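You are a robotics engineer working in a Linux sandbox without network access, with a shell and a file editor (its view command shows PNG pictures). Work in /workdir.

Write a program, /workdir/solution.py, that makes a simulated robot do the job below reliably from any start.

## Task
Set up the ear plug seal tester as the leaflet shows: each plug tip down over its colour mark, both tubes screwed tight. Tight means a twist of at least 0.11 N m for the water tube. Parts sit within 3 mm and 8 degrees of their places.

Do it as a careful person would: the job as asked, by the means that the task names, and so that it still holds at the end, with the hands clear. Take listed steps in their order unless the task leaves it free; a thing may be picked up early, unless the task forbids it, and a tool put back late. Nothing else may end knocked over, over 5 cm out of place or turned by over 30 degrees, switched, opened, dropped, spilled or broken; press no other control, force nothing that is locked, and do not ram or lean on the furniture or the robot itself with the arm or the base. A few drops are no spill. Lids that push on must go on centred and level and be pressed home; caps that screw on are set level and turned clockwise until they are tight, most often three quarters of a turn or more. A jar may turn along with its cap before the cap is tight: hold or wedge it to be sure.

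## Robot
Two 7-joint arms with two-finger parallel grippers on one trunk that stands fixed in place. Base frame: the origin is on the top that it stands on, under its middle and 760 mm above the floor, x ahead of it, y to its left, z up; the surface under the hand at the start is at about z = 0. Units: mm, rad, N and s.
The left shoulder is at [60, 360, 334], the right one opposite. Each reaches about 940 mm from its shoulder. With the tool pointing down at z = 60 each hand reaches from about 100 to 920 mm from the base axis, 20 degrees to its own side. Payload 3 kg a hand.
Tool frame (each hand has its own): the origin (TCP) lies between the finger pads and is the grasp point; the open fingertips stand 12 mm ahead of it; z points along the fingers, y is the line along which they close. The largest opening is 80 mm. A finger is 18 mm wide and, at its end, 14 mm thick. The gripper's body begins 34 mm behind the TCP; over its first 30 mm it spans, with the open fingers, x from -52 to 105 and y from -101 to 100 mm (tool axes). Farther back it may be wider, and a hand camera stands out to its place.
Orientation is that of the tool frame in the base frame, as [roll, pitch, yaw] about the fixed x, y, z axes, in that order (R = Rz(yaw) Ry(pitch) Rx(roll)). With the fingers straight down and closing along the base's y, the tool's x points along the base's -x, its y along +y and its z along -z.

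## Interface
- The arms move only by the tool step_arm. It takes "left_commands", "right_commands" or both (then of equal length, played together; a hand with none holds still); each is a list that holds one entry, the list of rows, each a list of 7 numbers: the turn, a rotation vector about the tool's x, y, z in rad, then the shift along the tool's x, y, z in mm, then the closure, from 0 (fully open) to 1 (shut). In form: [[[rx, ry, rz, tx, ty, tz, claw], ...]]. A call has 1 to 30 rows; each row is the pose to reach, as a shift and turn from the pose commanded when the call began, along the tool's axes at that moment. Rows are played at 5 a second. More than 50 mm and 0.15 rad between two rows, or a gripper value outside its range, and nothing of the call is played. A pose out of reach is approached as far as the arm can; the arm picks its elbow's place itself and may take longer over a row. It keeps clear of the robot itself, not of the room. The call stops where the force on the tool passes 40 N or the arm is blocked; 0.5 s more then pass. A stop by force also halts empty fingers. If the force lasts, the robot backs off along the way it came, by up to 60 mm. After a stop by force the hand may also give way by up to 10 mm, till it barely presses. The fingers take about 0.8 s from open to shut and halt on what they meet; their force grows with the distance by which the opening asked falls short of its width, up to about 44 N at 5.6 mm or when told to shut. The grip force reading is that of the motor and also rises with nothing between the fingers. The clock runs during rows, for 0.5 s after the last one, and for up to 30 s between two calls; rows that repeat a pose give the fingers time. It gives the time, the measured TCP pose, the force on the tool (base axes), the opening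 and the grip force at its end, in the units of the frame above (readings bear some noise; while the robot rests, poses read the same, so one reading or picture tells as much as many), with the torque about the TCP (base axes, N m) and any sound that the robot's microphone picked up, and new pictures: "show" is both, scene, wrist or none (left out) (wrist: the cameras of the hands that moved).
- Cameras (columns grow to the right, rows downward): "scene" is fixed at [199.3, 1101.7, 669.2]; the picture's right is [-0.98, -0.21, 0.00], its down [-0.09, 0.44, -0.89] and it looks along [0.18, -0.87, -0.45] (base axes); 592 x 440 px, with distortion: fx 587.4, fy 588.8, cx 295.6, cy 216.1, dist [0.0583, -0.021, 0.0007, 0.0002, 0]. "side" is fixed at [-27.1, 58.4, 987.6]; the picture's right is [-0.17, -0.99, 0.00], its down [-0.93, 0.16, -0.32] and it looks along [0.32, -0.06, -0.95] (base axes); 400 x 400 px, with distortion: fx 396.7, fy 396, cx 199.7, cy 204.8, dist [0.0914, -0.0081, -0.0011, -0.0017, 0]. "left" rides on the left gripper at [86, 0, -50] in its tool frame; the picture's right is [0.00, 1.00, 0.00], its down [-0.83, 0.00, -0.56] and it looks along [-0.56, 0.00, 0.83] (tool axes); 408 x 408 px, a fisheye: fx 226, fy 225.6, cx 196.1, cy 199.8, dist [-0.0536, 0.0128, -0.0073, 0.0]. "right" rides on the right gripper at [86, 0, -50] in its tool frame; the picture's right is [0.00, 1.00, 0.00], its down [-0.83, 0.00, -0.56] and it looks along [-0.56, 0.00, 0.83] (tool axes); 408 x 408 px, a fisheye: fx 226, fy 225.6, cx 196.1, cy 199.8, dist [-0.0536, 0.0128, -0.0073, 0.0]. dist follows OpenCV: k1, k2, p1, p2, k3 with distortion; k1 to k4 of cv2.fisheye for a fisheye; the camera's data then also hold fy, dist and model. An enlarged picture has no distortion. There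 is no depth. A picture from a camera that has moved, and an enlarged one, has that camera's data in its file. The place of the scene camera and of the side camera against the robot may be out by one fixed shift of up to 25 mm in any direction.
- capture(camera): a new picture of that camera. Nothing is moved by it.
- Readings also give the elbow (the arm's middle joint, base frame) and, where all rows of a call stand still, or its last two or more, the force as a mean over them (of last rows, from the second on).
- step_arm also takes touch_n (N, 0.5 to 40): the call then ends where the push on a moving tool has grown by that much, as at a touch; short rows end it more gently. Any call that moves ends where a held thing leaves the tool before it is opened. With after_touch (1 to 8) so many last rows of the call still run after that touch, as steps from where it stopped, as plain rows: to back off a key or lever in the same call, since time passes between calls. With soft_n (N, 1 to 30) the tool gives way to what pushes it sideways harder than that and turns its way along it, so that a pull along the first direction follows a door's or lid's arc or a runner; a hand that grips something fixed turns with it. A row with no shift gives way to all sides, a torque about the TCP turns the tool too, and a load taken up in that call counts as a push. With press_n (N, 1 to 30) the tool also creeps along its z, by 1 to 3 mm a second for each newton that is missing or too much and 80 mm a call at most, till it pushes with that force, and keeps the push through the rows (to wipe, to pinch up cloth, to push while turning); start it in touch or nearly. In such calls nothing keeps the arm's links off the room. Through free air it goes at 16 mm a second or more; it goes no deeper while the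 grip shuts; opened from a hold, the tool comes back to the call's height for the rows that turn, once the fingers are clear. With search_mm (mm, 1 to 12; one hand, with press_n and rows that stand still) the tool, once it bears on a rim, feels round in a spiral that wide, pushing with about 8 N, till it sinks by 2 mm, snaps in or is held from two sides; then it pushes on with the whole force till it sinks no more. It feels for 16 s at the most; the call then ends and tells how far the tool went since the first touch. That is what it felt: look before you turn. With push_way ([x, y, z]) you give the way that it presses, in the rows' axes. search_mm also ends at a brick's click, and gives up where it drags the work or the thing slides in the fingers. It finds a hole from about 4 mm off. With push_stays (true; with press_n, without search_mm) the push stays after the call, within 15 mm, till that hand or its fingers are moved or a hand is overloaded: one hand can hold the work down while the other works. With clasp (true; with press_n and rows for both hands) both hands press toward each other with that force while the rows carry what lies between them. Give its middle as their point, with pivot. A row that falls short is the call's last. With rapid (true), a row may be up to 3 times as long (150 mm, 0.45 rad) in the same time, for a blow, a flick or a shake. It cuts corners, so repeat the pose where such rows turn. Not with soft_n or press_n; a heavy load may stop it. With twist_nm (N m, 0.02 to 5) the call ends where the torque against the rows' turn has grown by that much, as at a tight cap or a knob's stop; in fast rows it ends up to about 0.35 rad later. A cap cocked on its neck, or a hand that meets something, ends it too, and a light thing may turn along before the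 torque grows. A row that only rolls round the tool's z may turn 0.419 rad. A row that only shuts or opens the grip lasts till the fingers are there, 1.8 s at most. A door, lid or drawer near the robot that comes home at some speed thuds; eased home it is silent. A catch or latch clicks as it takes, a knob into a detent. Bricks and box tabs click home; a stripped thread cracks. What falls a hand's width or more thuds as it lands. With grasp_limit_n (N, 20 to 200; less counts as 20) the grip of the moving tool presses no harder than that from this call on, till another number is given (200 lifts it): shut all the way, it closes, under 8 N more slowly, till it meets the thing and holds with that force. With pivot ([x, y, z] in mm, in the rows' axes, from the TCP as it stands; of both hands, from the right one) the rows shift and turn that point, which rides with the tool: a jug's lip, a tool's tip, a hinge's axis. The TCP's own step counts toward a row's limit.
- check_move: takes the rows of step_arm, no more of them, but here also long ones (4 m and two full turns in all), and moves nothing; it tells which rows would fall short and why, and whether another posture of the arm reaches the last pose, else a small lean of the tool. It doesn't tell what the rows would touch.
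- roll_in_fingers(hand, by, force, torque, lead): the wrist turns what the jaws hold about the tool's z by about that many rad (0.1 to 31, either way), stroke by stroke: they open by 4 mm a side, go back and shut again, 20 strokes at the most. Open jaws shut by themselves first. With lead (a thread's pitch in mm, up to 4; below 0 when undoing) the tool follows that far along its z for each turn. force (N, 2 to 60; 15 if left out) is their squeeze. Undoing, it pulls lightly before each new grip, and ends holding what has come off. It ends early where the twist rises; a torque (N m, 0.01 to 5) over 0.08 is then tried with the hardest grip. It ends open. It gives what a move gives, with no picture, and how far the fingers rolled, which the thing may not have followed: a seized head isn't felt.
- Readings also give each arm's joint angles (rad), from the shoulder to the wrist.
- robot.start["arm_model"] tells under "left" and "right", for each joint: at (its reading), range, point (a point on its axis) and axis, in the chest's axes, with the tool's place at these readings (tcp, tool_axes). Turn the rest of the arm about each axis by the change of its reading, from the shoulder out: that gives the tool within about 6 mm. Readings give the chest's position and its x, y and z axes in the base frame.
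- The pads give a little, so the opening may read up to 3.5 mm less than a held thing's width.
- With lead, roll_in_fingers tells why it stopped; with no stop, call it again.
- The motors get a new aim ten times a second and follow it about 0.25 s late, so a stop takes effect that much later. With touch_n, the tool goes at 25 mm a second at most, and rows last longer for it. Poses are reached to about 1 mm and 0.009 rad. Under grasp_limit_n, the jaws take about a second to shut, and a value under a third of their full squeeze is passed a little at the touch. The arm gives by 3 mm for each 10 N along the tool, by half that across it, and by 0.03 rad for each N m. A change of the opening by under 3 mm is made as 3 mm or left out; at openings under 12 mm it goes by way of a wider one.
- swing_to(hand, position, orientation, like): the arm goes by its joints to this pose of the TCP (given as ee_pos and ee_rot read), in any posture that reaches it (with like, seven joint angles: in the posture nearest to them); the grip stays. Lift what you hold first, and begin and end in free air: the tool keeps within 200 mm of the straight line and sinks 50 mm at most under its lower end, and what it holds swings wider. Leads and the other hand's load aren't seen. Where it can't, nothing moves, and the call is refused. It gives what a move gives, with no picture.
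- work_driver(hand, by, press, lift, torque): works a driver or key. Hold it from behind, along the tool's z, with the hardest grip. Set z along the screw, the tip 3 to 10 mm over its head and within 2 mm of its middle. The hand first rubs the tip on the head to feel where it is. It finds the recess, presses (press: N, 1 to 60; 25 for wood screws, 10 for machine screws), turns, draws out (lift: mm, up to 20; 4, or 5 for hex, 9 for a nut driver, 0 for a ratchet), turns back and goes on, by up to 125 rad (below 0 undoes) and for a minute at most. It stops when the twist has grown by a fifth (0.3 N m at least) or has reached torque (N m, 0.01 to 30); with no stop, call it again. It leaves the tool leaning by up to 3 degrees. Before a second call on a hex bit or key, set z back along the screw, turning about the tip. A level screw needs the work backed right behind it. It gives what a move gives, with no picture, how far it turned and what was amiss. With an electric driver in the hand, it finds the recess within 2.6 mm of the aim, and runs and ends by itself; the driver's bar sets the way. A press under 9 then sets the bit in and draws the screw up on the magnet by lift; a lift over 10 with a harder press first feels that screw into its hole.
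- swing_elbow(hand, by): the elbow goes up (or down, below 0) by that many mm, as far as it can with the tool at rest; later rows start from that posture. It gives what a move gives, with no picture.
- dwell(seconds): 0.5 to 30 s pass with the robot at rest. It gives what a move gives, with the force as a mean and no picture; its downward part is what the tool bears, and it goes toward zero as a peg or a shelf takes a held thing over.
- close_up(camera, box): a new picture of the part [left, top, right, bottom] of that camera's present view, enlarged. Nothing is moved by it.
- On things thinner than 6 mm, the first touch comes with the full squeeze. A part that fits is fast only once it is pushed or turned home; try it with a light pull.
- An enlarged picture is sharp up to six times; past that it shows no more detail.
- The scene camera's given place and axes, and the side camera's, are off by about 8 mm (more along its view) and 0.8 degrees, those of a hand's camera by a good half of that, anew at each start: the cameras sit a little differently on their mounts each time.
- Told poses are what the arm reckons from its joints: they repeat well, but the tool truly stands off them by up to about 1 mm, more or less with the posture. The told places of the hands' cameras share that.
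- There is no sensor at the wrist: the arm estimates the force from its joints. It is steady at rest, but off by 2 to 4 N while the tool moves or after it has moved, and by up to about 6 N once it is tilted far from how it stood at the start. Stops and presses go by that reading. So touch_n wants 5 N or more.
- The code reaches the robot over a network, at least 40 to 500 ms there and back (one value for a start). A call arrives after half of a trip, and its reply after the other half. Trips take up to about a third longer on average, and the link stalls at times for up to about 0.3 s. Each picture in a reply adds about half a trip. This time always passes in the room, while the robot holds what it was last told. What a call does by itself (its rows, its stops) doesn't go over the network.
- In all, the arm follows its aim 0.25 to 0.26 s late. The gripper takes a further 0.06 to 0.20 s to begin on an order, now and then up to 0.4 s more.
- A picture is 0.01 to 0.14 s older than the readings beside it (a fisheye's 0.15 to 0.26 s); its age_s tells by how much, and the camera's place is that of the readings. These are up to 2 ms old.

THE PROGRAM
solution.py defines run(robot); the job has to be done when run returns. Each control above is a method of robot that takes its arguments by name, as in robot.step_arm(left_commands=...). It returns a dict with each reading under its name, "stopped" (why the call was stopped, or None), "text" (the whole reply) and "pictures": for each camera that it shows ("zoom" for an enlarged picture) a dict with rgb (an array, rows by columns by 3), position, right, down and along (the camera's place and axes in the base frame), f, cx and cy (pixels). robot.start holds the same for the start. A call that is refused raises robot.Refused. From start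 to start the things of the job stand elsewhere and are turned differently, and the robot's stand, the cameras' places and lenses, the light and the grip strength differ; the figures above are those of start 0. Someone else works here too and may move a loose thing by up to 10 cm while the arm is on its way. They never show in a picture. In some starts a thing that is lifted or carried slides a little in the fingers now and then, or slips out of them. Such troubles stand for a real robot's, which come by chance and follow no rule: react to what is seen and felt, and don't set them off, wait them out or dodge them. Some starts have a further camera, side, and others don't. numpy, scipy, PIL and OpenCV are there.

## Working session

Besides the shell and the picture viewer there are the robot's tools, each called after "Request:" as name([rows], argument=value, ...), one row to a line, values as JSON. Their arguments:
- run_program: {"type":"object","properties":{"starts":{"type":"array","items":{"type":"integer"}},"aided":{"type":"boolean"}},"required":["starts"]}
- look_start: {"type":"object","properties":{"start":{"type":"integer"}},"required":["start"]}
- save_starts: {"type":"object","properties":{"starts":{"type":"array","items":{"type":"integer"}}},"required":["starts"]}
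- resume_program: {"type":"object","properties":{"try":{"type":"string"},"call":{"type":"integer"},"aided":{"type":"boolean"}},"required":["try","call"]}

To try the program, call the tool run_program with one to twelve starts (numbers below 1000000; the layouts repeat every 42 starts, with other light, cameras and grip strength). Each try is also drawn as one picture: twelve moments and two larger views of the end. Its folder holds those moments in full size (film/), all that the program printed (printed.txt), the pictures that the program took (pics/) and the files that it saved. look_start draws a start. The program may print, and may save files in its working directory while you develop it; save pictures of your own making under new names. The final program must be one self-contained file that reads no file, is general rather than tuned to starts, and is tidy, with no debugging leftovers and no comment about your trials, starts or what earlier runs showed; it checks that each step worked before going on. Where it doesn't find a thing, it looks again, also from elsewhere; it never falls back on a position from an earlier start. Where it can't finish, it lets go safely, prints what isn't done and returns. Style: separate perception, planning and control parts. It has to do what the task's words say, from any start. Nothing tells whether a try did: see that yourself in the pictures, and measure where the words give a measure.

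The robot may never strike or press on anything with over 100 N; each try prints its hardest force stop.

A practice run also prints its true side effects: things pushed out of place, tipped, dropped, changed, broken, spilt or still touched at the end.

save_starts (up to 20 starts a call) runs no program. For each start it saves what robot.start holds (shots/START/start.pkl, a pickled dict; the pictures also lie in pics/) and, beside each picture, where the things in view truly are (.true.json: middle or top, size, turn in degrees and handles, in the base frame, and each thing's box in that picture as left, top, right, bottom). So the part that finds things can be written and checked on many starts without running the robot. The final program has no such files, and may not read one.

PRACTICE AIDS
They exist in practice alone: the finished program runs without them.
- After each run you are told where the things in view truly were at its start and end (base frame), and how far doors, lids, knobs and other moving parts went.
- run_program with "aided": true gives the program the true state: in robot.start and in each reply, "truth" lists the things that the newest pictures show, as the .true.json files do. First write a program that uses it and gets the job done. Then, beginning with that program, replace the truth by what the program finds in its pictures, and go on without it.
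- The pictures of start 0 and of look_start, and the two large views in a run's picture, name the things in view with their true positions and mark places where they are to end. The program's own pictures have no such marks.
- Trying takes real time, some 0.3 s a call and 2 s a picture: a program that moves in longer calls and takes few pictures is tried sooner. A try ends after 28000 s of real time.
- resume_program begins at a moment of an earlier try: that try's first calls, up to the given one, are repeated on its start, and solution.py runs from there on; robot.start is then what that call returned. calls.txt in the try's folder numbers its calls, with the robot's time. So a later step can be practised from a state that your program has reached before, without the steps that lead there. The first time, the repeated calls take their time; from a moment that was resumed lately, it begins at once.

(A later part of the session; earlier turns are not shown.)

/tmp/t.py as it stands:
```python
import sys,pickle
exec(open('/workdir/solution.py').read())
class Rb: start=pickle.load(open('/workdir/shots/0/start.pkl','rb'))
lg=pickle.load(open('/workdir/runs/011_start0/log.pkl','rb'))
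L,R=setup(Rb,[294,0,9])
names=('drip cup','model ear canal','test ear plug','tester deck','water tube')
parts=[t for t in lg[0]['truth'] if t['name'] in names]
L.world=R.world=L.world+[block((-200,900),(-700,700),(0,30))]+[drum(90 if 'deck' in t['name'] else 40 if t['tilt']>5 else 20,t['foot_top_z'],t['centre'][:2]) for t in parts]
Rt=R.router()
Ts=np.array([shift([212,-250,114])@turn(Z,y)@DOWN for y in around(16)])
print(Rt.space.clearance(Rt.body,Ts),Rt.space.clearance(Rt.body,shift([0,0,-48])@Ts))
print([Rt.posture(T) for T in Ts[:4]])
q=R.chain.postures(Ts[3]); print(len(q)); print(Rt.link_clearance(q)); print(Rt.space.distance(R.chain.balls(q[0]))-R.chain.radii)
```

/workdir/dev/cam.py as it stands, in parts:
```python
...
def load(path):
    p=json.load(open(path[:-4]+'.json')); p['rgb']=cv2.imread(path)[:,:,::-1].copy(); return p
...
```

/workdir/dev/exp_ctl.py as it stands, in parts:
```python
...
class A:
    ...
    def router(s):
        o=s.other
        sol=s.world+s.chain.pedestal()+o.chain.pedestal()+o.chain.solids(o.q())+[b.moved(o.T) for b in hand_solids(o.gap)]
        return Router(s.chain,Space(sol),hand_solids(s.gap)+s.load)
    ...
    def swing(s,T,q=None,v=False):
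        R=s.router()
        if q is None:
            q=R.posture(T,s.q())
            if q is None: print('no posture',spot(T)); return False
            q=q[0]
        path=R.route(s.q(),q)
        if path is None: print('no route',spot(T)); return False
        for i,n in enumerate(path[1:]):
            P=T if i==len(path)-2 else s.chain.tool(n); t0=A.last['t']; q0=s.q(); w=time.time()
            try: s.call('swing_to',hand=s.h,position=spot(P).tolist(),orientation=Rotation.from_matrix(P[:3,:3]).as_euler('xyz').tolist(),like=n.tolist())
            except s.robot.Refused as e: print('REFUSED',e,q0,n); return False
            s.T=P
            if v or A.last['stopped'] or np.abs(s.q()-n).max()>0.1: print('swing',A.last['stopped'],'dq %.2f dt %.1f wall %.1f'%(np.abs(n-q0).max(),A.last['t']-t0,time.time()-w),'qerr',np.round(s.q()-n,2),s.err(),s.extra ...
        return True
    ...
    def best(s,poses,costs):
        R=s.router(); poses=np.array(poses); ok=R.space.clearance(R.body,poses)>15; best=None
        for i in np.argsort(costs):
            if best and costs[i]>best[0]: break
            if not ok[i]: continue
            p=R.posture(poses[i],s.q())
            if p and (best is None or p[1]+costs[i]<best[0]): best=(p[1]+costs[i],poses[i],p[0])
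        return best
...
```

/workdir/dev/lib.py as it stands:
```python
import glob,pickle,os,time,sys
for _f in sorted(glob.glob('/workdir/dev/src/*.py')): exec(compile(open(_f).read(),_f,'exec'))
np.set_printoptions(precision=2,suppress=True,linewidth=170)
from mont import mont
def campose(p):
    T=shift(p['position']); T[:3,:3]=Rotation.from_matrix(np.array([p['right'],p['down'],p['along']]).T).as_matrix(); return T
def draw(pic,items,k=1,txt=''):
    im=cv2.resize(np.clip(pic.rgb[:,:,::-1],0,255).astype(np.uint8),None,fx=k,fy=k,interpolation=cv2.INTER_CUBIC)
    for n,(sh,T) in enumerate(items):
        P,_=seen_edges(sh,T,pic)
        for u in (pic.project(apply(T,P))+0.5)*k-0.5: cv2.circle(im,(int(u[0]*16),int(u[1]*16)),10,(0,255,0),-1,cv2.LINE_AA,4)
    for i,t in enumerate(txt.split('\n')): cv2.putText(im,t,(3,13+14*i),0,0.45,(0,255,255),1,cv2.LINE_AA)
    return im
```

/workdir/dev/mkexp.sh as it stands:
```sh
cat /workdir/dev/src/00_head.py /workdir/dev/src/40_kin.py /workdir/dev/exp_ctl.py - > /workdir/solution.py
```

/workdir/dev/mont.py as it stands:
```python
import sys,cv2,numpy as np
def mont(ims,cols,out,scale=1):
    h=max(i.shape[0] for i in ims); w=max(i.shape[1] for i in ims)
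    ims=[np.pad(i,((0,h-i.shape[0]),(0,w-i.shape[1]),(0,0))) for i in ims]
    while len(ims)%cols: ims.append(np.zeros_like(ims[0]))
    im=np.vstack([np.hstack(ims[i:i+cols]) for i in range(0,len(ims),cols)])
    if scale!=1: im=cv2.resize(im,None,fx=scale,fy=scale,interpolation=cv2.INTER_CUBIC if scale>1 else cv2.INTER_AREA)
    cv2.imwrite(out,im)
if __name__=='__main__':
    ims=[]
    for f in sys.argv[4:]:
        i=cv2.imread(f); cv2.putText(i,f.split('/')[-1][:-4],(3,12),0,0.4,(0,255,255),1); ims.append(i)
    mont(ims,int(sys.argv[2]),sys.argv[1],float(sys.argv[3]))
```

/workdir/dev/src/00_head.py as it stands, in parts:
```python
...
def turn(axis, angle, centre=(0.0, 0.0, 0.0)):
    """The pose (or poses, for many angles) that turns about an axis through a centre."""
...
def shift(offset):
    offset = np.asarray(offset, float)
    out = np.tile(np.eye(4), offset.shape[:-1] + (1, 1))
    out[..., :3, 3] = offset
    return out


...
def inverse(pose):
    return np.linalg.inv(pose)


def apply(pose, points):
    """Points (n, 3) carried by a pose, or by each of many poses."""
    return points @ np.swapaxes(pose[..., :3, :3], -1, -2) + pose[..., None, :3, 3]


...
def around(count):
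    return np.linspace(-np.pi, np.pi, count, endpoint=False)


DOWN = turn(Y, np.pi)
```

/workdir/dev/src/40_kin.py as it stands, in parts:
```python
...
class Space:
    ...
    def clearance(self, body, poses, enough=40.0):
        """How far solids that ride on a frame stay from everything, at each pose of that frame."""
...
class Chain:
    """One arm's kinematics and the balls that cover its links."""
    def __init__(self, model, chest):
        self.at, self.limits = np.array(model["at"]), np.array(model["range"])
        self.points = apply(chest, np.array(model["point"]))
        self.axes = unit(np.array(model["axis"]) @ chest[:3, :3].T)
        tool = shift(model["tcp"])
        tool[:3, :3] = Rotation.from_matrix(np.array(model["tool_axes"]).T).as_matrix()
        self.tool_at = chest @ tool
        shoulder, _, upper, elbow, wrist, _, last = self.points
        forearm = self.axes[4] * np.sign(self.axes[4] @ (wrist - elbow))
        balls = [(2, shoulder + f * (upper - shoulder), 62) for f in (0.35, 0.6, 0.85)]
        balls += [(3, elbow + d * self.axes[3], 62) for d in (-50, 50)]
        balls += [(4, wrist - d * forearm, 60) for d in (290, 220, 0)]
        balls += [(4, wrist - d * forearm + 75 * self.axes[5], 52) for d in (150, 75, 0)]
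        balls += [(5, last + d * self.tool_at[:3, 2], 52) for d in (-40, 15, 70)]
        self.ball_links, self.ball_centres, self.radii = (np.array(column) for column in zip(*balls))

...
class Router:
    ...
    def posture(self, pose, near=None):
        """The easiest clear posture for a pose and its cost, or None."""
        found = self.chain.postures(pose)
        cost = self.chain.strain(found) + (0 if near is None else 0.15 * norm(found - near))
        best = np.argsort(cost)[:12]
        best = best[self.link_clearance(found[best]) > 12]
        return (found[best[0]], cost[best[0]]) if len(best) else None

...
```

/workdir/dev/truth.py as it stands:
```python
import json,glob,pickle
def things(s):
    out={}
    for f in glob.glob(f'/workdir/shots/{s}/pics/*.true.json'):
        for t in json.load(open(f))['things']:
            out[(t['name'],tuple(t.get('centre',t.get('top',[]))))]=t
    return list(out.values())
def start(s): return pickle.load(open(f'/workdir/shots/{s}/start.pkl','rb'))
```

```bash
cd /workdir; cat >> /tmp/t.py <<'E'
a=R; t=[p for p in parts if 'plug' in p['name'] or 'canal' in p['name']][0]; print(t)
c=np.array(t['centre']); top=np.r_[c[:2],t['foot_top_z'][1]]
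Ts=[shift(top+[0,0,75])@turn(Z,y)@DOWN@turn(Y,p) for p in (0,.4,-.4,.7) for y in around(16)]
co=np.repeat([0,1,1,2.] if t['tilt']<50 else [1,.5,.5,0],16)+np.random.rand(64)*.6
Rt=a.router(); co+=50*(Rt.space.clearance(Rt.body,shift([0,0,-48])@np.array(Ts))<3)
print(co)
co+=[0 if c0<40 and Rt.posture(shift([0,0,-48])@T) else 50 for T,c0 in zip(Ts,co)]
print(co, a.best(Ts,co))
E
python3 /tmp/t.py | tail -12; tail -5 runs/011_start0/calls.txt | cut -c1-300; cat runs/011_start0/printed.txt
```

```text
[52.37 53.01 53.01 53.   53.   53.   53.   53.   53.   53.   53.   52.99 52.99 52.99 52.99 52.99 52.99 52.99 52.44 53.01 53.01 53.01 53.01 53.01 53.   53.   53.   53.   53.   53.   53.   52.99 52.99
 52.99 52.99 52.99]
[ 38.23 110.83 167.31 177.73  85.29 179.52 153.05 108.02  82.38  52.37  67.49  68.49  68.49  53.01]
{'name': 'model ear canal', 'centre': [387.0, -3.0, 24.0], 'size': [26.0, 26.0, 30.0], 'yaw': -91.0, 'tilt': 0, 'foot_top_z': [9.0, 39.0]}
[ 0.37  0.51  0.32  0.41  0.2   0.05  0.15  0.    0.26  0.02  0.47  0.09  0.18  0.12  0.    0.37  1.17  1.59  1.43  1.02  1.32  1.23  1.17  1.38  1.6   1.24  1.06  1.56  1.06  1.42  1.6   1.08 51.57
 51.36  1.5   1.33  1.24  1.12 51.54  1.55  1.49  1.49 51.2   1.21  1.29  1.1   1.18 51.    2.45 52.55  2.05  2.51  2.46 52.04  2.13  2.5   2.2   2.02  2.35 52.32  2.26  2.2   2.19 52.02]
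[ 50.37  50.51  50.32  50.41  50.2   50.05  50.15  50.    50.26  50.02  50.47  50.09  50.18  50.12  50.    50.37  51.17  51.59  51.43  51.02  51.32  51.23  51.17  51.38  51.6   51.24  51.06  51.56
  51.06  51.42  51.6   51.08 101.57 101.36  51.5   51.33  51.24  51.12 101.54  51.55  51.49  51.49 101.2   51.21  51.29  51.1   51.18 101.    52.45 102.55  52.05  52.51  52.46 102.04  52.13  52.5
  52.2   52.02  52.35 102.32  52.26  52.2   52.19 102.02] (np.float64(50.17112546864769), array([[ -0.92,  -0.38,   0.  , 387.  ],
       [ -0.38,   0.92,   0.  ,  -3.  ],
       [ -0.  ,   0.  ,  -1.  , 114.  ],
       [  0.  ,   0.  ,   0.  ,   1.  ]]), array([ 0.81,  0.21,  0.01,  2.46, -0.01,  0.47,  0.44]))
45 45.1 s close_up
46 47.4 s swing_to
47 48.7 s dwell
48 49.0 s close_up
49 52.5 s swing_to
swing None dq 0.83 dt 2.6 wall 1.3 qerr [-0.19  0.01  0.2   0.    0.02 -0.01 -0.02] [ 1.8 -1.  -3.4 -0.4 -0.3 -0.1] []
survey done 52.5 59.851755142211914
skip drip cup [190. 161.  25.]
skip drip cup [222. 238.  29.]
skip tester deck [411. 256.  25.]
skip water tube [ 369. -332.   46.]
skip water tube [ 517. -143.   18.]
skip test ear plug [ 212. -250.   24.]
skip model ear canal [387.  -3.  24.]
skip test ear plug [ 193. -190.   15.]
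skip model ear canal [209. -32.  24.]
end 52.5 65.899578332901
```

```bash
cd /workdir/dev; python3 - <<'E'
from lib import *
from truth import start
for k in (0,13):
    s=start(k); c=Chain(s['arm_model']['right'],shift(s['chest position']))
    print(apply(inverse(c.tool_at),c.points)); print(c.points); print(c.limits.T)
    print(apply(inverse(c.tool_at),c.ball_centres)[-6:])
E
```

```text
[[ 427.22 -154.4   -11.13]
 [ 427.22 -154.4   -11.13]
 [ 510.36 -170.21 -315.59]
 [ 435.56 -143.35 -337.42]
 [  83.88  -26.75 -206.98]
 [  83.88  -26.75 -206.98]
 [   0.05    0.04 -100.  ]]
[[  60.1 -359.9  334.1]
 [  60.1 -359.9  334.1]
 [ -23.2 -376.1  638.5]
 [  51.6 -349.3  660.4]
 [ 403.4 -232.7  530.3]
 [ 403.4 -232.7  530.3]
 [ 487.3 -205.8  423.4]]
[[-2.86 -1.73 -2.86  0.1  -2.86 -0.58 -3.65]
 [ 2.86  1.73  2.86  3.04  2.86  3.12  2.08]]
[[ 228.53    5.73 -285.38]
 [ 167.63   25.21 -246.18]
 [ 106.72   44.68 -206.98]
 [   0.05    0.04 -140.  ]
 [   0.05    0.04  -85.  ]
 [   0.05    0.04  -30.  ]]
[[ 433.47 -110.12  -48.43]
 [ 433.47 -110.12  -48.43]
 [ 509.26 -119.55 -355.14]
 [ 431.67  -99.72 -374.93]
 [  85.89  -19.16 -207.01]
 [  85.89  -19.16 -207.01]
 [   0.      0.03 -100.  ]]
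[[  59.9 -359.7  333.9]
 [  59.9 -359.7  333.9]
 [ -15.9 -369.2  640.6]
 [  61.7 -349.4  660.4]
 [ 407.5 -268.9  492.5]
 [ 407.5 -268.9  492.5]
 [ 493.4 -249.7  385.5]]
[[-2.86 -1.73 -2.86  0.1  -2.86 -0.58 -3.65]
 [ 2.86  1.73  2.86  3.04  2.86  3.12  2.08]]
[[ 218.51   28.02 -298.16]
 [ 160.39   41.03 -252.58]
 [ 102.27   54.03 -207.  ]
 [   0.      0.03 -140.  ]
 [   0.      0.03  -85.  ]
 [   0.      0.03  -30.  ]]
```

```bash
cd /workdir; sed -i 's/balls += \[(5, last + d \* self.tool_at\[:3, 2\], 52) for d in (-40, 15, 70)\]/balls += [(5, flange - d * self.tool_at[:3, 2], 52) for d in (147, 92, 37)]/; s/shoulder, _, upper, elbow, wrist, _, last = self.points/shoulder, _, upper, elbow, wrist, _, flange = self.points/' dev/src/40_kin.py; sed -i "/'wide')/d" dev/collect.py; sed -i 's/np.abs(s.q()-n).max()>0.1/np.abs(s.q()-n).max()>0.3/' dev/exp_ctl.py; sh dev/mkexp.sh < dev/collect.py
```

```text
(no output)
```

Request:
run_program(starts=[42,44,50,51,53,71,75,78,79,82], aided=true)

```text
start 42: the program ran to its end; ended at 94 s after 99 calls; force stops 0; side effects: none; picture: runs/012_start42/film.png
truly, at the start (base frame, mm): tester deck middle [411.0, 256.0, 25.0], turned -85.0 degrees; drip cup middle [222.0, 238.0, 29.0], turned 132.0 degrees; model ear canal middle [387.0, -3.0, 24.0], turned -91.0 degrees; test ear plug middle [212.0, -250.0, 24.0], turned -77.0 degrees; drip cup middle [190.0, 161.0, 25.0], turned -34.0 degrees; model ear canal middle [209.0, -32.0, 24.0], turned -153.0 degrees; test ear plug middle [193.0, -190.0, 15.0], turned 38.0 degrees; water tube middle [517.0, -143.0, 18.0], turned 82.0 degrees; water tube middle [369.0, -332.0, 46.0], turned -9.0 degrees; tester leaflet middle [560.0, 135.0, 133.0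], turned -90.0 degrees; laptop power plug middle [463.0, -468.0, 78.0], turned -154.0 degrees; camera cable middle [414.0, -531.0, 132.0]; usb plug middle [540.0, -426.0, 47.0], turned -154.0 degrees; slash key middle [502.0, -505.0, 78.0], slid to -0.0 (shut 0.0, open 1.0); enter key middle [521.0, -502.0, 71.0], slid to -0.0 (shut 0.0, open 1.0); laptop power button middle [470.0, -524.0, 91.0], slid to -0.0 (shut 0.0, open 1.0)
truly, at the end (base frame, mm): tester deck middle [411.0, 256.0, 25.0], turned -85.0 degrees; drip cup middle [222.0, 238.0, 29.0], turned 132.0 degrees; model ear canal middle [387.0, -3.0, 24.0], turned -91.0 degrees; test ear plug middle [212.0, -250.0, 24.0], turned -77.0 degrees; drip cup middle [164.0, 253.0, 20.0], turned -15.0 degrees; model ear canal middle [209.0, -32.0, 24.0], turned -153.0 degrees; test ear plug middle [193.0, -190.0, 15.0], turned 38.0 degrees; water tube middle [517.0, -143.0, 18.0], turned 82.0 degrees; water tube middle [369.0, -332.0, 46.0], turned -9.0 degrees; camera swivel arm middle [306.0, -585.0, 383.0], turned to -0.0 degrees (shut -90.0, open 90.0); camera head middle [303.0, -595.0, 386.0], turned to -0.0 degrees (shut -45.0, open 45.0); pocket camera middle [300.0, -601.0, 334.0], turned -112.0 degrees; small camera plug middle [327.0, -612.0, 299.0], turned -112.0 degrees; mobile phone middle [253.0, -654.0, 324.0], turned -112.0 degrees; table tripod middle [301.0, -577.0, 182.0], turned -90.0 degrees; camera cable middle [414.0, -531.0, 132.0]
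truly, parts that move: slash key slides from 0 (shut) to 1 (open) mm: -0 at the start, -0 to -0 on the way, -0 at the end; enter key slides from 0 (shut) to 1 (open) mm: -0 at the start, -0 to -0 on the way, -0 at the end; laptop power button slides from 0 (shut) to 1 (open) mm: -0 at the start, -0 to -0 on the way, -0 at the end; camera swivel arm turns from -90 (shut) to 90 (open) degrees: -0 at the start, -0 to -0 on the way, -0 at the end; camera head turns from -45 (shut) to 45 (open) degrees: -0 at the start, -0 to -0 on the way, -0 at the end; right mouse button slides from 0 (shut) to 1 (open) mm: -0 at the start, -0 to -0 on the way, -0 at the end; left mouse button slides from 0 (shut) to 1 (open) mm: -0 at the start, -0 to -0 on the way, -0 at the end; ear plug case lid turns from 0 (shut) to 170 (open) degrees: 26 at the start, 26 to 26 on the way, 26 at the end
survey done 36.4 60.35695242881775
MOVED drip cup [190. 161.  25.] [[222, 238, 29, 132, 0], [164, 253, 20, -15, 0]]
end 94.1 131.71236181259155

start 44: the program ran to its end; ended at 103 s after 91 calls; force stops 0; side effects: none; picture: runs/012_start44/film.png
truly, at the start (base frame, mm): tester deck middle [255.0, 331.0, 22.0], turned 162.0 degrees; drip cup middle [167.0, -4.0, 29.0], turned -175.0 degrees; model ear canal middle [340.0, -163.0, 24.0], turned 16.0 degrees; test ear plug middle [309.0, -255.0, 24.0], turned -70.0 degrees; drip cup middle [300.0, 235.0, 29.0], turned -45.0 degrees; model ear canal middle [131.0, -89.0, 11.0], turned 107.0 degrees; test ear plug middle [242.0, -226.0, 24.0], turned 88.0 degrees; water tube middle [451.0, -140.0, 37.0], turned -4.0 degrees; water tube middle [77.0, -245.0, 18.0], turned 82.0 degrees; sheet of notes middle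 [680.0, -398.0, 0.0], its own corners [[507.0, -365.0, 0.0], [691.0, -574.0, 0.0], [853.0, -431.0, 0.0], [668.0, -222.0, 1.0]], 100% lying open; ballpoint pen middle [640.0, -381.0, 5.0], turned 3.0 degrees; pen button middle [579.0, -385.0, 5.0], slid to -0.0 (shut 0.0, open 5.0); tester leaflet middle [510.0, 135.0, 133.0], turned -90.0 degrees; folded shot list middle [757.0, -464.0, 1.0], its own corners [[846.0, -457.0, 1.0], [846.0, -457.0, 1.0], [731.0, -550.0, 1.0], [731.0, -550.0, 1.0]], 53% lying open; usb plug middle [490.0, -426.0, 47.0], turned -154.0 degrees; right key middle [502.0, -481.0, 58.0], slid to -0.0 (shut 0.0, open 1.0)
truly, at the end (base frame, mm): tester deck middle [255.0, 331.0, 22.0], turned 162.0 degrees; drip cup middle [167.0, -4.0, 29.0], turned -175.0 degrees; model ear canal middle [340.0, -163.0, 24.0], turned 16.0 degrees; test ear plug middle [309.0, -255.0, 24.0], turned -70.0 degrees; drip cup middle [300.0, 235.0, 29.0], turned -45.0 degrees; model ear canal middle [131.0, -89.0, 11.0], turned 107.0 degrees; test ear plug middle [242.0, -226.0, 24.0], turned 88.0 degrees; water tube middle [451.0, -140.0, 37.0], turned -4.0 degrees; water tube middle [77.0, -245.0, 18.0], turned 82.0 degrees; camera swivel arm middle [256.0, -585.0, 383.0], turned to -0.0 degrees (shut -90.0, open 90.0); camera head middle [253.0, -595.0, 386.0], turned to -0.0 degrees (shut -45.0, open 45.0); pocket camera middle [250.0, -601.0, 334.0], turned -112.0 degrees; small camera plug middle [277.0, -612.0, 299.0], turned -112.0 degrees; camera cable middle [364.0, -531.0, 132.0]; table tripod middle [251.0, -577.0, 182.0], turned -90.0 degrees; mobile phone middle [203.0, -654.0, 324.0], turned -112.0 degrees
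truly, parts that move: pen button slides from 0 (shut) to 5 (open) mm: -0 at the start, -0 to -0 on the way, -0 at the end; right key slides from 0 (shut) to 1 (open) mm: -0 at the start, -0 to -0 on the way, -0 at the end; down key slides from 0 (shut) to 1 (open) mm: -0 at the start, -0 to -0 on the way, -0 at the end; camera swivel arm turns from -90 (shut) to 90 (open) degrees: -0 at the start, -0 to -0 on the way, -0 at the end; camera head turns from -45 (shut) to 45 (open) degrees: -0 at the start, -0 to -0 on the way, -0 at the end; right mouse button slides from 0 (shut) to 1 (open) mm: -0 at the start, -0 to -0 on the way, -0 at the end; left mouse button slides from 0 (shut) to 1 (open) mm: -0 at the start, -0 to -0 on the way, -0 at the end; mouse wheel turns from 0 (shut) to 360 (open) degrees: -0 at the start, -0 to -0 on the way, -0 at the end
survey done 47.1 71.42785382270813
skip water tube [  77. -245.   18.]
end 103.1 142.89126133918762

start 50: the program ran to its end; ended at 108 s after 93 calls; force stops 0; side effects: none; picture: runs/012_start50/film.png
truly, at the start (base frame, mm): tester deck middle [361.0, 247.0, 26.0], turned -95.0 degrees; drip cup middle [223.0, 362.0, 25.0], turned 11.0 degrees; model ear canal middle [473.0, -116.0, 11.0], turned -90.0 degrees; test ear plug middle [209.0, -297.0, 24.0], turned 144.0 degrees; drip cup middle [188.0, 26.0, 24.0], turned 11.0 degrees; model ear canal middle [209.0, -184.0, 24.0], turned 110.0 degrees; test ear plug middle [191.0, -128.0, 15.0], turned 117.0 degrees; water tube middle [396.0, 19.0, 46.0], turned -45.0 degrees; water tube middle [262.0, -332.0, 46.0], turned -117.0 degrees; tester leaflet middle [560.0, 135.0, 133.0], turned -90.0 degrees; usb plug middle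 [540.0, -426.0, 47.0], turned -154.0 degrees; laptop power plug middle [463.0, -468.0, 78.0], turned -154.0 degrees; right mouse button middle [448.0, -404.0, 25.0], slid to -0.0 (shut 0.0, open 1.0); computer mouse middle [474.0, -401.0, 17.0], turned -141.0 degrees; mouse wheel middle [455.0, -416.0, 24.0], turned to -0.0 degrees (shut 0.0, open 360.0); left mouse button middle [466.0, -426.0, 25.0], slid to -0.0 (shut 0.0, open 1.0)
truly, at the end (base frame, mm): tester deck middle [361.0, 247.0, 26.0], turned -95.0 degrees; drip cup middle [223.0, 362.0, 25.0], turned 11.0 degrees; model ear canal middle [473.0, -116.0, 11.0], turned -90.0 degrees; test ear plug middle [209.0, -297.0, 24.0], turned 144.0 degrees; drip cup middle [188.0, 26.0, 24.0], turned 11.0 degrees; model ear canal middle [209.0, -184.0, 24.0], turned 110.0 degrees; test ear plug middle [191.0, -128.0, 15.0], turned 117.0 degrees; water tube middle [396.0, 19.0, 46.0], turned -45.0 degrees; water tube middle [262.0, -332.0, 46.0], turned -117.0 degrees; camera swivel arm middle [306.0, -585.0, 383.0], turned to -0.0 degrees (shut -90.0, open 90.0); camera head middle [303.0, -595.0, 386.0], turned to -0.0 degrees (shut -45.0, open 45.0); pocket camera middle [300.0, -601.0, 334.0], turned -112.0 degrees; small camera plug middle [327.0, -612.0, 299.0], turned -112.0 degrees; mobile phone middle [253.0, -654.0, 324.0], turned -112.0 degrees; table tripod middle [301.0, -577.0, 182.0], turned -90.0 degrees; camera cable middle [414.0, -531.0, 132.0]
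truly, parts that move: right mouse button slides from 0 (shut) to 1 (open) mm: -0 at the start, -0 to -0 on the way, -0 at the end; mouse wheel turns from 0 (shut) to 360 (open) degrees: -0 at the start, -0 to -0 on the way, -0 at the end; left mouse button slides from 0 (shut) to 1 (open) mm: -0 at the start, -0 to -0 on the way, -0 at the end; slash key slides from 0 (shut) to 1 (open) mm: -0 at the start, -0 to -0 on the way, -0 at the end; camera swivel arm turns from -90 (shut) to 90 (open) degrees: -0 at the start, -0 to -0 on the way, -0 at the end; camera head turns from -45 (shut) to 45 (open) degrees: -0 at the start, -0 to -0 on the way, -0 at the end; ear plug case lid turns from 0 (shut) to 170 (open) degrees: 26 at the start, 26 to 26 on the way, 26 at the end; laptop power button slides from 0 (shut) to 1 (open) mm: -0 at the start, -0 to -0 on the way, -0 at the end
survey done 48.1 71.93551707267761
REFUSED it found no way there; nothing moved [ 0.15 -0.65  0.18  3.   -0.59  0.62 -0.96] [-0.74 -0.25  0.9   2.97 -2.59 -0.37 -0.38]
skip test ear plug [ 209. -297.   24.]
end 107.8 149.20090293884277

start 51: the program ran to its end; ended at 111 s after 97 calls; force stops 0; side effects: none; picture: runs/012_start51/film.png
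truly, at the start (base frame, mm): tester deck middle [323.0, 363.0, 17.0], turned 6.0 degrees; drip cup middle [292.0, 243.0, 29.0], turned -46.0 degrees; model ear canal middle [423.0, 122.0, 24.0], turned -91.0 degrees; test ear plug middle [195.0, -76.0, 15.0], turned 135.0 degrees; drip cup middle [192.0, 149.0, 25.0], turned 32.0 degrees; model ear canal middle [333.0, -279.0, 24.0], turned -119.0 degrees; test ear plug middle [217.0, -233.0, 15.0], turned -136.0 degrees; water tube middle [440.0, -186.0, 46.0], turned 25.0 degrees; water tube middle [516.0, -275.0, 18.0], turned -107.0 degrees; tester leaflet middle [560.0, 135.0, 133.0], turned -90.0 degrees; ear plug case lid middle [653.0, -137.0, 28.0], turned to 26.0 degrees (shut 0.0, open 170.0); ear plug case middle [656.0, -136.0, 8.0], turned -73.0 degrees; three-flange ear plug middle [687.0, -71.0, 6.0], turned -67.0 degrees; three-flange ear plug middle [709.0, -181.0, 6.0], turned 68.0 degrees; demonstration ear block middle [265.0, 484.0, 21.0], turned -90.0 degrees; usb plug middle [540.0, -426.0, 47.0], turned -154.0 degrees
truly, at the end (base frame, mm): tester deck middle [323.0, 363.0, 17.0], turned 6.0 degrees; drip cup middle [292.0, 243.0, 29.0], turned -46.0 degrees; model ear canal middle [423.0, 122.0, 24.0], turned -91.0 degrees; test ear plug middle [195.0, -76.0, 15.0], turned 135.0 degrees; drip cup middle [192.0, 149.0, 25.0], turned 32.0 degrees; model ear canal middle [333.0, -279.0, 24.0], turned -119.0 degrees; test ear plug middle [217.0, -233.0, 15.0], turned -136.0 degrees; water tube middle [440.0, -186.0, 46.0], turned 25.0 degrees; water tube middle [516.0, -275.0, 18.0], turned -107.0 degrees; small camera plug middle [327.0, -612.0, 299.0], turned -112.0 degrees;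 mobile phone middle [253.0, -654.0, 324.0], turned -112.0 degrees; table tripod middle [301.0, -577.0, 182.0], turned -90.0 degrees; camera cable middle [414.0, -531.0, 132.0]; laptop power plug middle [463.0, -468.0, 78.0], turned -154.0 degrees; laptop lid middle [504.0, -648.0, 206.0], turned to 113.5 degrees (shut 0.0, open 135.0); delete key middle [492.0, -526.0, 84.0], slid to -0.0 (shut 0.0, open 1.0)
truly, parts that move: ear plug case lid turns from 0 (shut) to 170 (open) degrees: 26 at the start, 26 to 26 on the way, 26 at the end; laptop power button slides from 0 (shut) to 1 (open) mm: -0 at the start, -0 to -0 on the way, -0 at the end; laptop lid turns from 0 (shut) to 135 (open) degrees: 113.5 at the start, 113.5 to 113.5 on the way, 113.5 at the end; delete key slides from 0 (shut) to 1 (open) mm: -0 at the start, -0 to -0 on the way, -0 at the end; slash key slides from 0 (shut) to 1 (open) mm: -0 at the start, -0 to -0 on the way, -0 at the end; right mouse button slides from 0 (shut) to 1 (open) mm: -0 at the start, -0 to -0 on the way, -0 at the end; mouse wheel turns from 0 (shut) to 360 (open) degrees: -0 at the start, -0 to -0 on the way, -0 at the end; left mouse button slides from 0 (shut) to 1 (open) mm: -0 at the start, -0 to -0 on the way, -0 at the end
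survey done 45.8 67.21078824996948
swing None dq 0.43 dt 2.5 wall 1.5 qerr [-0.3   0.    0.3   0.    0.01 -0.   -0.01] [-2.  -0.   1.  -0.3 -0.1  0.3] []
end 110.7 150.67655539512634

start 53: the program ran to its end; ended at 120 s after 96 calls; force stops 0; side effects: none; picture: runs/012_start53/film.png
truly, at the start (base frame, mm): tester deck middle [275.0, 352.0, 19.0], turned 169.0 degrees; drip cup middle [190.0, 211.0, 25.0], turned 76.0 degrees; model ear canal middle [500.0, -86.0, 15.0], turned 175.0 degrees; test ear plug middle [346.0, -234.0, 24.0], turned -98.0 degrees; drip cup middle [163.0, 64.0, 18.0], turned 96.0 degrees; model ear canal middle [229.0, -76.0, 24.0], turned 128.0 degrees; test ear plug middle [452.0, -185.0, 15.0], turned -170.0 degrees; water tube middle [372.0, -16.0, 46.0], turned 2.0 degrees; water tube middle [374.0, -380.0, 18.0], turned 3.0 degrees; laptop power plug middle [463.0, -418.0, 78.0], turned -154.0 degrees; usb plug middle [540.0, -376.0, 47.0], turned -154.0 degrees; slash key middle [502.0, -455.0, 78.0], slid to -0.0 (shut 0.0, open 1.0); tester leaflet middle [560.0, 185.0, 133.0], turned -91.0 degrees; right key middle [552.0, -431.0, 58.0], slid to -0.0 (shut 0.0, open 1.0); enter key middle [521.0, -452.0, 71.0], slid to -0.0 (shut 0.0, open 1.0); camera cable middle [414.0, -481.0, 132.0]
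truly, at the end (base frame, mm): tester deck middle [275.0, 352.0, 19.0], turned 169.0 degrees; drip cup middle [190.0, 211.0, 25.0], turned 76.0 degrees; model ear canal middle [500.0, -86.0, 15.0], turned 175.0 degrees; test ear plug middle [346.0, -234.0, 24.0], turned -98.0 degrees; drip cup middle [163.0, 64.0, 18.0], turned 96.0 degrees; model ear canal middle [229.0, -76.0, 24.0], turned 128.0 degrees; test ear plug middle [452.0, -185.0, 15.0], turned -170.0 degrees; water tube middle [372.0, -16.0, 46.0], turned 2.0 degrees; water tube middle [374.0, -380.0, 18.0], turned 3.0 degrees; camera swivel arm middle [306.0, -535.0, 383.0], turned to -0.0 degrees (shut -90.0, open 90.0); camera head middle [303.0, -546.0, 386.0], turned to -0.0 degrees (shut -45.0, open 45.0); pocket camera middle [300.0, -551.0, 334.0], turned -112.0 degrees; small camera plug middle [327.0, -562.0, 299.0], turned -112.0 degrees; mobile phone middle [253.0, -605.0, 324.0], turned -112.0 degrees; table tripod middle [301.0, -528.0, 182.0], turned -90.0 degrees; camera cable middle [414.0, -481.0, 132.0]
truly, parts that move: slash key slides from 0 (shut) to 1 (open) mm: -0 at the start, -0 to -0 on the way, -0 at the end; right key slides from 0 (shut) to 1 (open) mm: -0 at the start, -0 to -0 on the way, -0 at the end; enter key slides from 0 (shut) to 1 (open) mm: -0 at the start, -0 to -0 on the way, -0 at the end; esc key slides from 0 (shut) to 1 (open) mm: -0 at the start, -0 to -0 on the way, -0 at the end; camera swivel arm turns from -90 (shut) to 90 (open) degrees: -0 at the start, -0 to -0 on the way, -0 at the end; camera head turns from -45 (shut) to 45 (open) degrees: -0 at the start, -0 to -0 on the way, -0 at the end; laptop lid turns from 0 (shut) to 135 (open) degrees: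 113.5 at the start, 113.5 to 113.5 on the way, 113.5 at the end; right mouse button slides from 0 (shut) to 1 (open) mm: -0 at the start, -0 to -0 on the way, -0 at the end
survey done 49.1 71.10465025901794
end 120.0 149.6190264225006

start 71: the program ran to its end; ended at 129 s after 92 calls; force stops 0; side effects: none; picture: runs/012_start71/film.png
truly, at the start (base frame, mm): tester deck middle [368.0, 260.0, 27.0], turned 75.0 degrees; drip cup middle [190.0, 334.0, 25.0], turned 32.0 degrees; model ear canal middle [466.0, -124.0, 11.0], turned 91.0 degrees; test ear plug middle [210.0, -251.0, 24.0], turned 30.0 degrees; drip cup middle [243.0, 208.0, 29.0], turned 65.0 degrees; model ear canal middle [183.0, -128.0, 11.0], turned -103.0 degrees; test ear plug middle [311.0, -265.0, 24.0], turned -125.0 degrees; water tube middle [439.0, -208.0, 46.0], turned 180.0 degrees; water tube middle [282.0, -335.0, 46.0], turned -153.0 degrees; tester leaflet middle [560.0, 135.0, 133.0], turned -90.0 degrees; laptop power plug middle [463.0, -468.0, 78.0], turned -154.0 degrees; usb plug middle [540.0, -426.0, 47.0], turned -154.0 degrees; right mouse button middle [448.0, -404.0, 25.0], slid to -0.0 (shut 0.0, open 1.0); mouse wheel middle [455.0, -416.0, 24.0], turned to -0.0 degrees (shut 0.0, open 360.0); computer mouse middle [474.0, -401.0, 17.0], turned -141.0 degrees; left mouse button middle [466.0, -426.0, 25.0], slid to -0.0 (shut 0.0, open 1.0)
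truly, at the end (base frame, mm): tester deck middle [368.0, 260.0, 27.0], turned 75.0 degrees; drip cup middle [190.0, 334.0, 25.0], turned 32.0 degrees; model ear canal middle [466.0, -124.0, 11.0], turned 91.0 degrees; test ear plug middle [210.0, -251.0, 24.0], turned 30.0 degrees; drip cup middle [243.0, 208.0, 29.0], turned 65.0 degrees; model ear canal middle [183.0, -128.0, 11.0], turned -103.0 degrees; test ear plug middle [311.0, -265.0, 24.0], turned -125.0 degrees; water tube middle [439.0, -208.0, 46.0], turned 180.0 degrees; water tube middle [282.0, -335.0, 46.0], turned -153.0 degrees; camera swivel arm middle [306.0, -585.0, 383.0], turned to -0.0 degrees (shut -90.0, open 90.0); camera head middle [303.0, -595.0, 386.0], turned to -0.0 degrees (shut -45.0, open 45.0); pocket camera middle [300.0, -601.0, 334.0], turned -112.0 degrees; small camera plug middle [327.0, -612.0, 299.0], turned -112.0 degrees; mobile phone middle [253.0, -654.0, 324.0], turned -112.0 degrees; table tripod middle [301.0, -577.0, 182.0], turned -90.0 degrees; camera cable middle [414.0, -531.0, 132.0]
truly, parts that move: right mouse button slides from 0 (shut) to 1 (open) mm: -0 at the start, -0 to -0 on the way, -0 at the end; mouse wheel turns from 0 (shut) to 360 (open) degrees: -0 at the start, -0 to -0 on the way, -0 at the end; left mouse button slides from 0 (shut) to 1 (open) mm: -0 at the start, -0 to -0 on the way, -0 at the end; camera swivel arm turns from -90 (shut) to 90 (open) degrees: -0 at the start, -0 to -0 on the way, -0 at the end; camera head turns from -45 (shut) to 45 (open) degrees: -0 at the start, -0 to -0 on the way, -0 at the end; ear plug case lid turns from 0 (shut) to 170 (open) degrees: 26 at the start, 26 to 26 on the way, 26 at the end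; laptop power button slides from 0 (shut) to 1 (open) mm: -0 at the start, -0 to -0 on the way, -0 at the end
survey done 53.2 76.14502501487732
REFUSED it found no way there; nothing moved [-2.02  1.39  1.76  2.97 -0.78  1.83  0.99] [-1.98  1.37  1.54  2.98 -0.99  1.76  0.99]
skip drip cup [190. 334.  25.]
REFUSED it found no way there; nothing moved [ 0.42  0.42 -0.07  2.62 -0.62 -0.33 -2.94] [-0.73 -0.22  1.14  2.9  -2.59 -0.39 -1.29]
skip test ear plug [ 210. -251.   24.]
end 129.0 153.84603667259216

start 75: the program ran to its end; ended at 89 s after 90 calls; force stops 0; side effects: none; picture: runs/012_start75/film.png
truly, at the start (base frame, mm): tester deck middle [389.0, 329.0, 22.0], turned -99.0 degrees; drip cup middle [304.0, 315.0, 29.0], turned -68.0 degrees; model ear canal middle [381.0, 101.0, 24.0], turned 38.0 degrees; test ear plug middle [270.0, -365.0, 6.0], turned -172.0 degrees; drip cup middle [163.0, 194.0, 18.0], turned -85.0 degrees; model ear canal middle [247.0, -126.0, 24.0], turned -32.0 degrees; test ear plug middle [350.0, -299.0, 24.0], turned 127.0 degrees; water tube middle [408.0, -4.0, 46.0], turned -153.0 degrees; water tube middle [137.0, -212.0, 18.0], turned -101.0 degrees; tester leaflet middle [561.0, 134.0, 133.0], turned -91.0 degrees; ear plug case lid middle [653.0, -137.0, 28.0], turned to 26.0 degrees (shut 0.0, open 170.0); usb plug middle [540.0, -426.0, 47.0], turned -154.0 degrees; laptop power plug middle [463.0, -468.0, 78.0], turned -154.0 degrees; ear plug case middle [655.0, -136.0, 8.0], turned -73.0 degrees; right mouse button middle [448.0, -404.0, 25.0], slid to -0.0 (shut 0.0, open 1.0); computer mouse middle [474.0, -401.0, 17.0], turned -141.0 degrees
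truly, at the end (base frame, mm): tester deck middle [389.0, 329.0, 22.0], turned -99.0 degrees; drip cup middle [304.0, 315.0, 29.0], turned -68.0 degrees; model ear canal middle [381.0, 101.0, 24.0], turned 38.0 degrees; test ear plug middle [270.0, -365.0, 6.0], turned -172.0 degrees; drip cup middle [163.0, 194.0, 18.0], turned -85.0 degrees; model ear canal middle [247.0, -126.0, 24.0], turned -32.0 degrees; test ear plug middle [350.0, -299.0, 24.0], turned 127.0 degrees; water tube middle [408.0, -4.0, 46.0], turned -153.0 degrees; water tube middle [137.0, -212.0, 18.0], turned -101.0 degrees; camera swivel arm middle [306.0, -585.0, 383.0], turned to -0.0 degrees (shut -90.0, open 90.0); camera head middle [303.0, -596.0, 386.0], turned to -0.0 degrees (shut -45.0, open 45.0); pocket camera middle [300.0, -601.0, 334.0], turned -112.0 degrees; small camera plug middle [327.0, -612.0, 299.0], turned -112.0 degrees; mobile phone middle [253.0, -655.0, 324.0], turned -112.0 degrees; table tripod middle [301.0, -578.0, 182.0], turned -90.0 degrees; camera cable middle [414.0, -531.0, 132.0]
truly, parts that move: ear plug case lid turns from 0 (shut) to 170 (open) degrees: 26 at the start, 26 to 26 on the way, 26 at the end; right mouse button slides from 0 (shut) to 1 (open) mm: -0 at the start, -0 to -0 on the way, -0 at the end; right key slides from 0 (shut) to 1 (open) mm: -0 at the start, -0 to -0 on the way, -0 at the end; camera swivel arm turns from -90 (shut) to 90 (open) degrees: -0 at the start, -0 to -0 on the way, -0 at the end; camera head turns from -45 (shut) to 45 (open) degrees: -0 at the start, -0 to -0 on the way, -0 at the end; mouse wheel turns from 0 (shut) to 360 (open) degrees: -0 at the start, -0 to -0 on the way, -0 at the end; left mouse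 button slides from 0 (shut) to 1 (open) mm: -0 at the start, -0 to -0 on the way, -0 at the end
survey done 38.3 61.799673080444336
skip test ear plug [ 270. -365.    6.]
end 88.7 127.99280595779419

start 78: the program ran to its end; ended at 87 s after 89 calls; force stops 0; side effects: none; picture: runs/012_start78/film.png
truly, at the start (base frame, mm): tester deck middle [381.0, 230.0, 27.0], turned -90.0 degrees; drip cup middle [168.0, 151.0, 18.0], turned -89.0 degrees; model ear canal middle [399.0, -220.0, 24.0], turned -173.0 degrees; test ear plug middle [305.0, -318.0, 24.0], turned -179.0 degrees; drip cup middle [298.0, 244.0, 29.0], turned -42.0 degrees; model ear canal middle [236.0, -276.0, 24.0], turned 81.0 degrees; test ear plug middle [190.0, -53.0, 6.0], turned 87.0 degrees; water tube middle [490.0, -186.0, 37.0], turned 100.0 degrees; water tube middle [517.0, -286.0, 19.0], turned 100.0 degrees; usb plug middle [540.0, -426.0, 47.0], turned -154.0 degrees; tester leaflet middle [560.0, 135.0, 133.0], turned -90.0 degrees; ballpoint pen middle [690.0, -381.0, 5.0], turned 3.0 degrees; right key middle [552.0, -481.0, 58.0], slid to -0.0 (shut 0.0, open 1.0); down key middle [560.0, -498.0, 58.0], slid to -0.0 (shut 0.0, open 1.0); esc key middle [540.0, -499.0, 64.0], slid to -0.0 (shut 0.0, open 1.0); ear plug case lid middle [653.0, -137.0, 28.0], turned to 26.0 degrees (shut 0.0, open 170.0)
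truly, at the end (base frame, mm): tester deck middle [381.0, 230.0, 27.0], turned -90.0 degrees; drip cup middle [168.0, 151.0, 18.0], turned -89.0 degrees; model ear canal middle [399.0, -220.0, 24.0], turned -173.0 degrees; test ear plug middle [305.0, -318.0, 24.0], turned -179.0 degrees; drip cup middle [298.0, 244.0, 29.0], turned -42.0 degrees; model ear canal middle [236.0, -276.0, 24.0], turned 81.0 degrees; test ear plug middle [190.0, -53.0, 6.0], turned 87.0 degrees; water tube middle [490.0, -186.0, 37.0], turned 100.0 degrees; water tube middle [517.0, -286.0, 19.0], turned 100.0 degrees; camera swivel arm middle [306.0, -585.0, 383.0], turned to -0.0 degrees (shut -90.0, open 90.0); pocket camera middle [300.0, -601.0, 334.0], turned -112.0 degrees; small camera plug middle [327.0, -612.0, 299.0], turned -112.0 degrees; mobile phone middle [253.0, -655.0, 324.0], turned -112.0 degrees; table tripod middle [301.0, -578.0, 182.0], turned -90.0 degrees; camera cable middle [414.0, -531.0, 132.0]; laptop power plug middle [463.0, -468.0, 78.0], turned -154.0 degrees
truly, parts that move: right key slides from 0 (shut) to 1 (open) mm: -0 at the start, -0 to -0 on the way, -0 at the end; down key slides from 0 (shut) to 1 (open) mm: -0 at the start, -0 to -0 on the way, -0 at the end; esc key slides from 0 (shut) to 1 (open) mm: -0 at the start, -0 to -0 on the way, -0 at the end; ear plug case lid turns from 0 (shut) to 170 (open) degrees: 26 at the start, 26 to 26 on the way, 26 at the end; enter key slides from 0 (shut) to 1 (open) mm: -0 at the start, -0 to -0 on the way, -0 at the end; laptop power button slides from 0 (shut) to 1 (open) mm: -0 at the start, -0 to -0 on the way, -0 at the end; laptop lid turns from 0 (shut) to 135 (open) degrees: 113.5 at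 the start, 113.5 to 113.5 on the way, 113.5 at the end; delete key slides from 0 (shut) to 1 (open) mm: -0 at the start, -0 to -0 on the way, -0 at the end
survey done 38.3 60.80046010017395
skip test ear plug [190. -53.   6.]
end 86.7 127.81175875663757

start 79: the program ran to its end; ended at 101 s after 97 calls; force stops 0; side effects: none; picture: runs/012_start79/film.png
truly, at the start (base frame, mm): tester deck middle [216.0, 218.0, 19.0], turned 65.0 degrees; drip cup middle [218.0, 389.0, 18.0], turned 171.0 degrees; model ear canal middle [324.0, 149.0, 24.0], turned 124.0 degrees; test ear plug middle [232.0, -320.0, 24.0], turned 74.0 degrees; drip cup middle [330.0, 393.0, 18.0], turned -1.0 degrees; model ear canal middle [212.0, 63.0, 24.0], turned -65.0 degrees; test ear plug middle [229.0, -268.0, 24.0], turned -107.0 degrees; water tube middle [494.0, -198.0, 37.0], turned 49.0 degrees; water tube middle [410.0, -266.0, 46.0], turned 78.0 degrees; tester leaflet middle [560.0, 135.0, 133.0], turned -90.0 degrees; ear plug case lid middle [653.0, -137.0, 28.0], turned to 26.0 degrees (shut 0.0, open 170.0); three-flange ear plug middle [709.0, -181.0, 6.0], turned 68.0 degrees; ear plug case middle [656.0, -136.0, 8.0], turned -73.0 degrees; usb plug middle [540.0, -426.0, 47.0], turned -154.0 degrees; ballpoint pen middle [690.0, -381.0, 5.0], turned 3.0 degrees; right key middle [552.0, -481.0, 58.0], slid to -0.0 (shut 0.0, open 1.0)
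truly, at the end (base frame, mm): tester deck middle [216.0, 218.0, 19.0], turned 65.0 degrees; drip cup middle [218.0, 389.0, 18.0], turned 171.0 degrees; model ear canal middle [324.0, 149.0, 24.0], turned 124.0 degrees; test ear plug middle [232.0, -320.0, 24.0], turned 74.0 degrees; drip cup middle [330.0, 393.0, 18.0], turned -1.0 degrees; model ear canal middle [212.0, 63.0, 24.0], turned -65.0 degrees; test ear plug middle [229.0, -268.0, 24.0], turned -107.0 degrees; water tube middle [494.0, -198.0, 37.0], turned 49.0 degrees; water tube middle [410.0, -266.0, 46.0], turned 78.0 degrees; small camera plug middle [327.0, -612.0, 299.0], turned -112.0 degrees; mobile phone middle [253.0, -654.0, 324.0], turned -112.0 degrees; table tripod middle [301.0, -577.0, 182.0], turned -90.0 degrees; camera cable middle [414.0, -531.0, 132.0]; laptop power plug middle [463.0, -468.0, 78.0], turned -154.0 degrees; laptop lid middle [504.0, -648.0, 206.0], turned to 113.5 degrees (shut 0.0, open 135.0); delete key middle [492.0, -526.0, 84.0], slid to -0.0 (shut 0.0, open 1.0)
truly, parts that move: ear plug case lid turns from 0 (shut) to 170 (open) degrees: 26 at the start, 26 to 26 on the way, 26 at the end; right key slides from 0 (shut) to 1 (open) mm: -0 at the start, -0 to -0 on the way, -0 at the end; laptop power button slides from 0 (shut) to 1 (open) mm: -0 at the start, -0 to -0 on the way, -0 at the end; laptop lid turns from 0 (shut) to 135 (open) degrees: 113.5 at the start, 113.5 to 113.5 on the way, 113.5 at the end; delete key slides from 0 (shut) to 1 (open) mm: -0 at the start, -0 to -0 on the way, -0 at the end; right mouse button slides from 0 (shut) to 1 (open) mm: -0 at the start, -0 to -0 on the way, -0 at the end; mouse wheel turns from 0 (shut) to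 360 (open) degrees: -0 at the start, -0 to -0 on the way, -0 at the end; left mouse button slides from 0 (shut) to 1 (open) mm: -0 at the start, -0 to -0 on the way, -0 at the end
survey done 41.9 66.49525904655457
end 100.7 139.75173330307007

start 82: the program ran to its end; ended at 145 s after 96 calls; force stops 0; side effects: none; picture: runs/012_start82/film.png
truly, at the start (base frame, mm): tester deck middle [379.0, 317.0, 23.0], turned -77.0 degrees; drip cup middle [193.0, 168.0, 25.0], turned -102.0 degrees; model ear canal middle [436.0, -134.0, 24.0], turned 115.0 degrees; test ear plug middle [220.0, 71.0, 24.0], turned -156.0 degrees; drip cup middle [160.0, 248.0, 18.0], turned -86.0 degrees; model ear canal middle [322.0, -269.0, 24.0], turned -93.0 degrees; test ear plug middle [199.0, -97.0, 15.0], turned -115.0 degrees; water tube middle [411.0, -4.0, 46.0], turned 80.0 degrees; water tube middle [132.0, -160.0, 18.0], turned 76.0 degrees; ear plug case lid middle [653.0, -137.0, 28.0], turned to 26.0 degrees (shut 0.0, open 170.0); tester leaflet middle [560.0, 135.0, 133.0], turned -90.0 degrees; ear plug case middle [656.0, -136.0, 8.0], turned -73.0 degrees; three-flange ear plug middle [709.0, -181.0, 6.0], turned 68.0 degrees; three-flange ear plug middle [687.0, -71.0, 6.0], turned -67.0 degrees; ballpoint pen middle [690.0, -381.0, 5.0], turned 3.0 degrees; usb plug middle [540.0, -426.0, 47.0], turned -154.0 degrees
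truly, at the end (base frame, mm): tester deck middle [379.0, 317.0, 23.0], turned -77.0 degrees; drip cup middle [193.0, 168.0, 25.0], turned -102.0 degrees; model ear canal middle [436.0, -134.0, 24.0], turned 115.0 degrees; test ear plug middle [220.0, 71.0, 24.0], turned -156.0 degrees; drip cup middle [160.0, 248.0, 18.0], turned -86.0 degrees; model ear canal middle [322.0, -269.0, 24.0], turned -93.0 degrees; test ear plug middle [199.0, -97.0, 15.0], turned -115.0 degrees; water tube middle [411.0, -4.0, 46.0], turned 80.0 degrees; water tube middle [132.0, -160.0, 18.0], turned 76.0 degrees; camera swivel arm middle [306.0, -585.0, 383.0], turned to -0.0 degrees (shut -90.0, open 90.0); pocket camera middle [300.0, -601.0, 334.0], turned -112.0 degrees; small camera plug middle [327.0, -612.0, 299.0], turned -112.0 degrees; mobile phone middle [253.0, -654.0, 324.0], turned -112.0 degrees; table tripod middle [301.0, -577.0, 182.0], turned -90.0 degrees; camera cable middle [414.0, -531.0, 132.0]; laptop power plug middle [463.0, -468.0, 78.0], turned -154.0 degrees
truly, parts that move: ear plug case lid turns from 0 (shut) to 170 (open) degrees: 26 at the start, 26 to 26 on the way, 26 at the end; laptop lid turns from 0 (shut) to 135 (open) degrees: 113.5 at the start, 113.5 to 113.5 on the way, 113.5 at the end; delete key slides from 0 (shut) to 1 (open) mm: -0 at the start, -0 to -0 on the way, -0 at the end; slash key slides from 0 (shut) to 1 (open) mm: -0 at the start, -0 to -0 on the way, -0 at the end; right mouse button slides from 0 (shut) to 1 (open) mm: -0 at the start, -0 to -0 on the way, -0 at the end; mouse wheel turns from 0 (shut) to 360 (open) degrees: -0 at the start, -0 to -0 on the way, -0 at the end; left mouse button slides from 0 (shut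) to 1 (open) mm: -0 at the start, -0 to -0 on the way, -0 at the end; camera swivel arm turns from -90 (shut) to 90 (open) degrees: -0 at the start, -0 to -0 on the way, -0 at the end
survey done 62.9 81.81487321853638
end 144.5 165.76488423347473
```

```bash
df -h /workdir | tail -1; du -sh /workdir/runs
```

```text
/dev/vda        252G  2.1G   80G   3% /
543M	/workdir/runs
```

```bash
cd /workdir/dev; python3 - <<'E'
import pickle,glob,cv2
from mont import mont
ims=[]
for f in sorted(glob.glob('../runs/012_*/log.pkl')):
    for e in pickle.load(open(f,'rb')):
        if e['tag']=='near' and e['part']['tilt']>5: ims.append(e['pic']['rgb'][:,:,::-1])
print(len(ims)); mont(ims[:40],8,'../tmp/a.png',0.58)
E
```

```text
29
```

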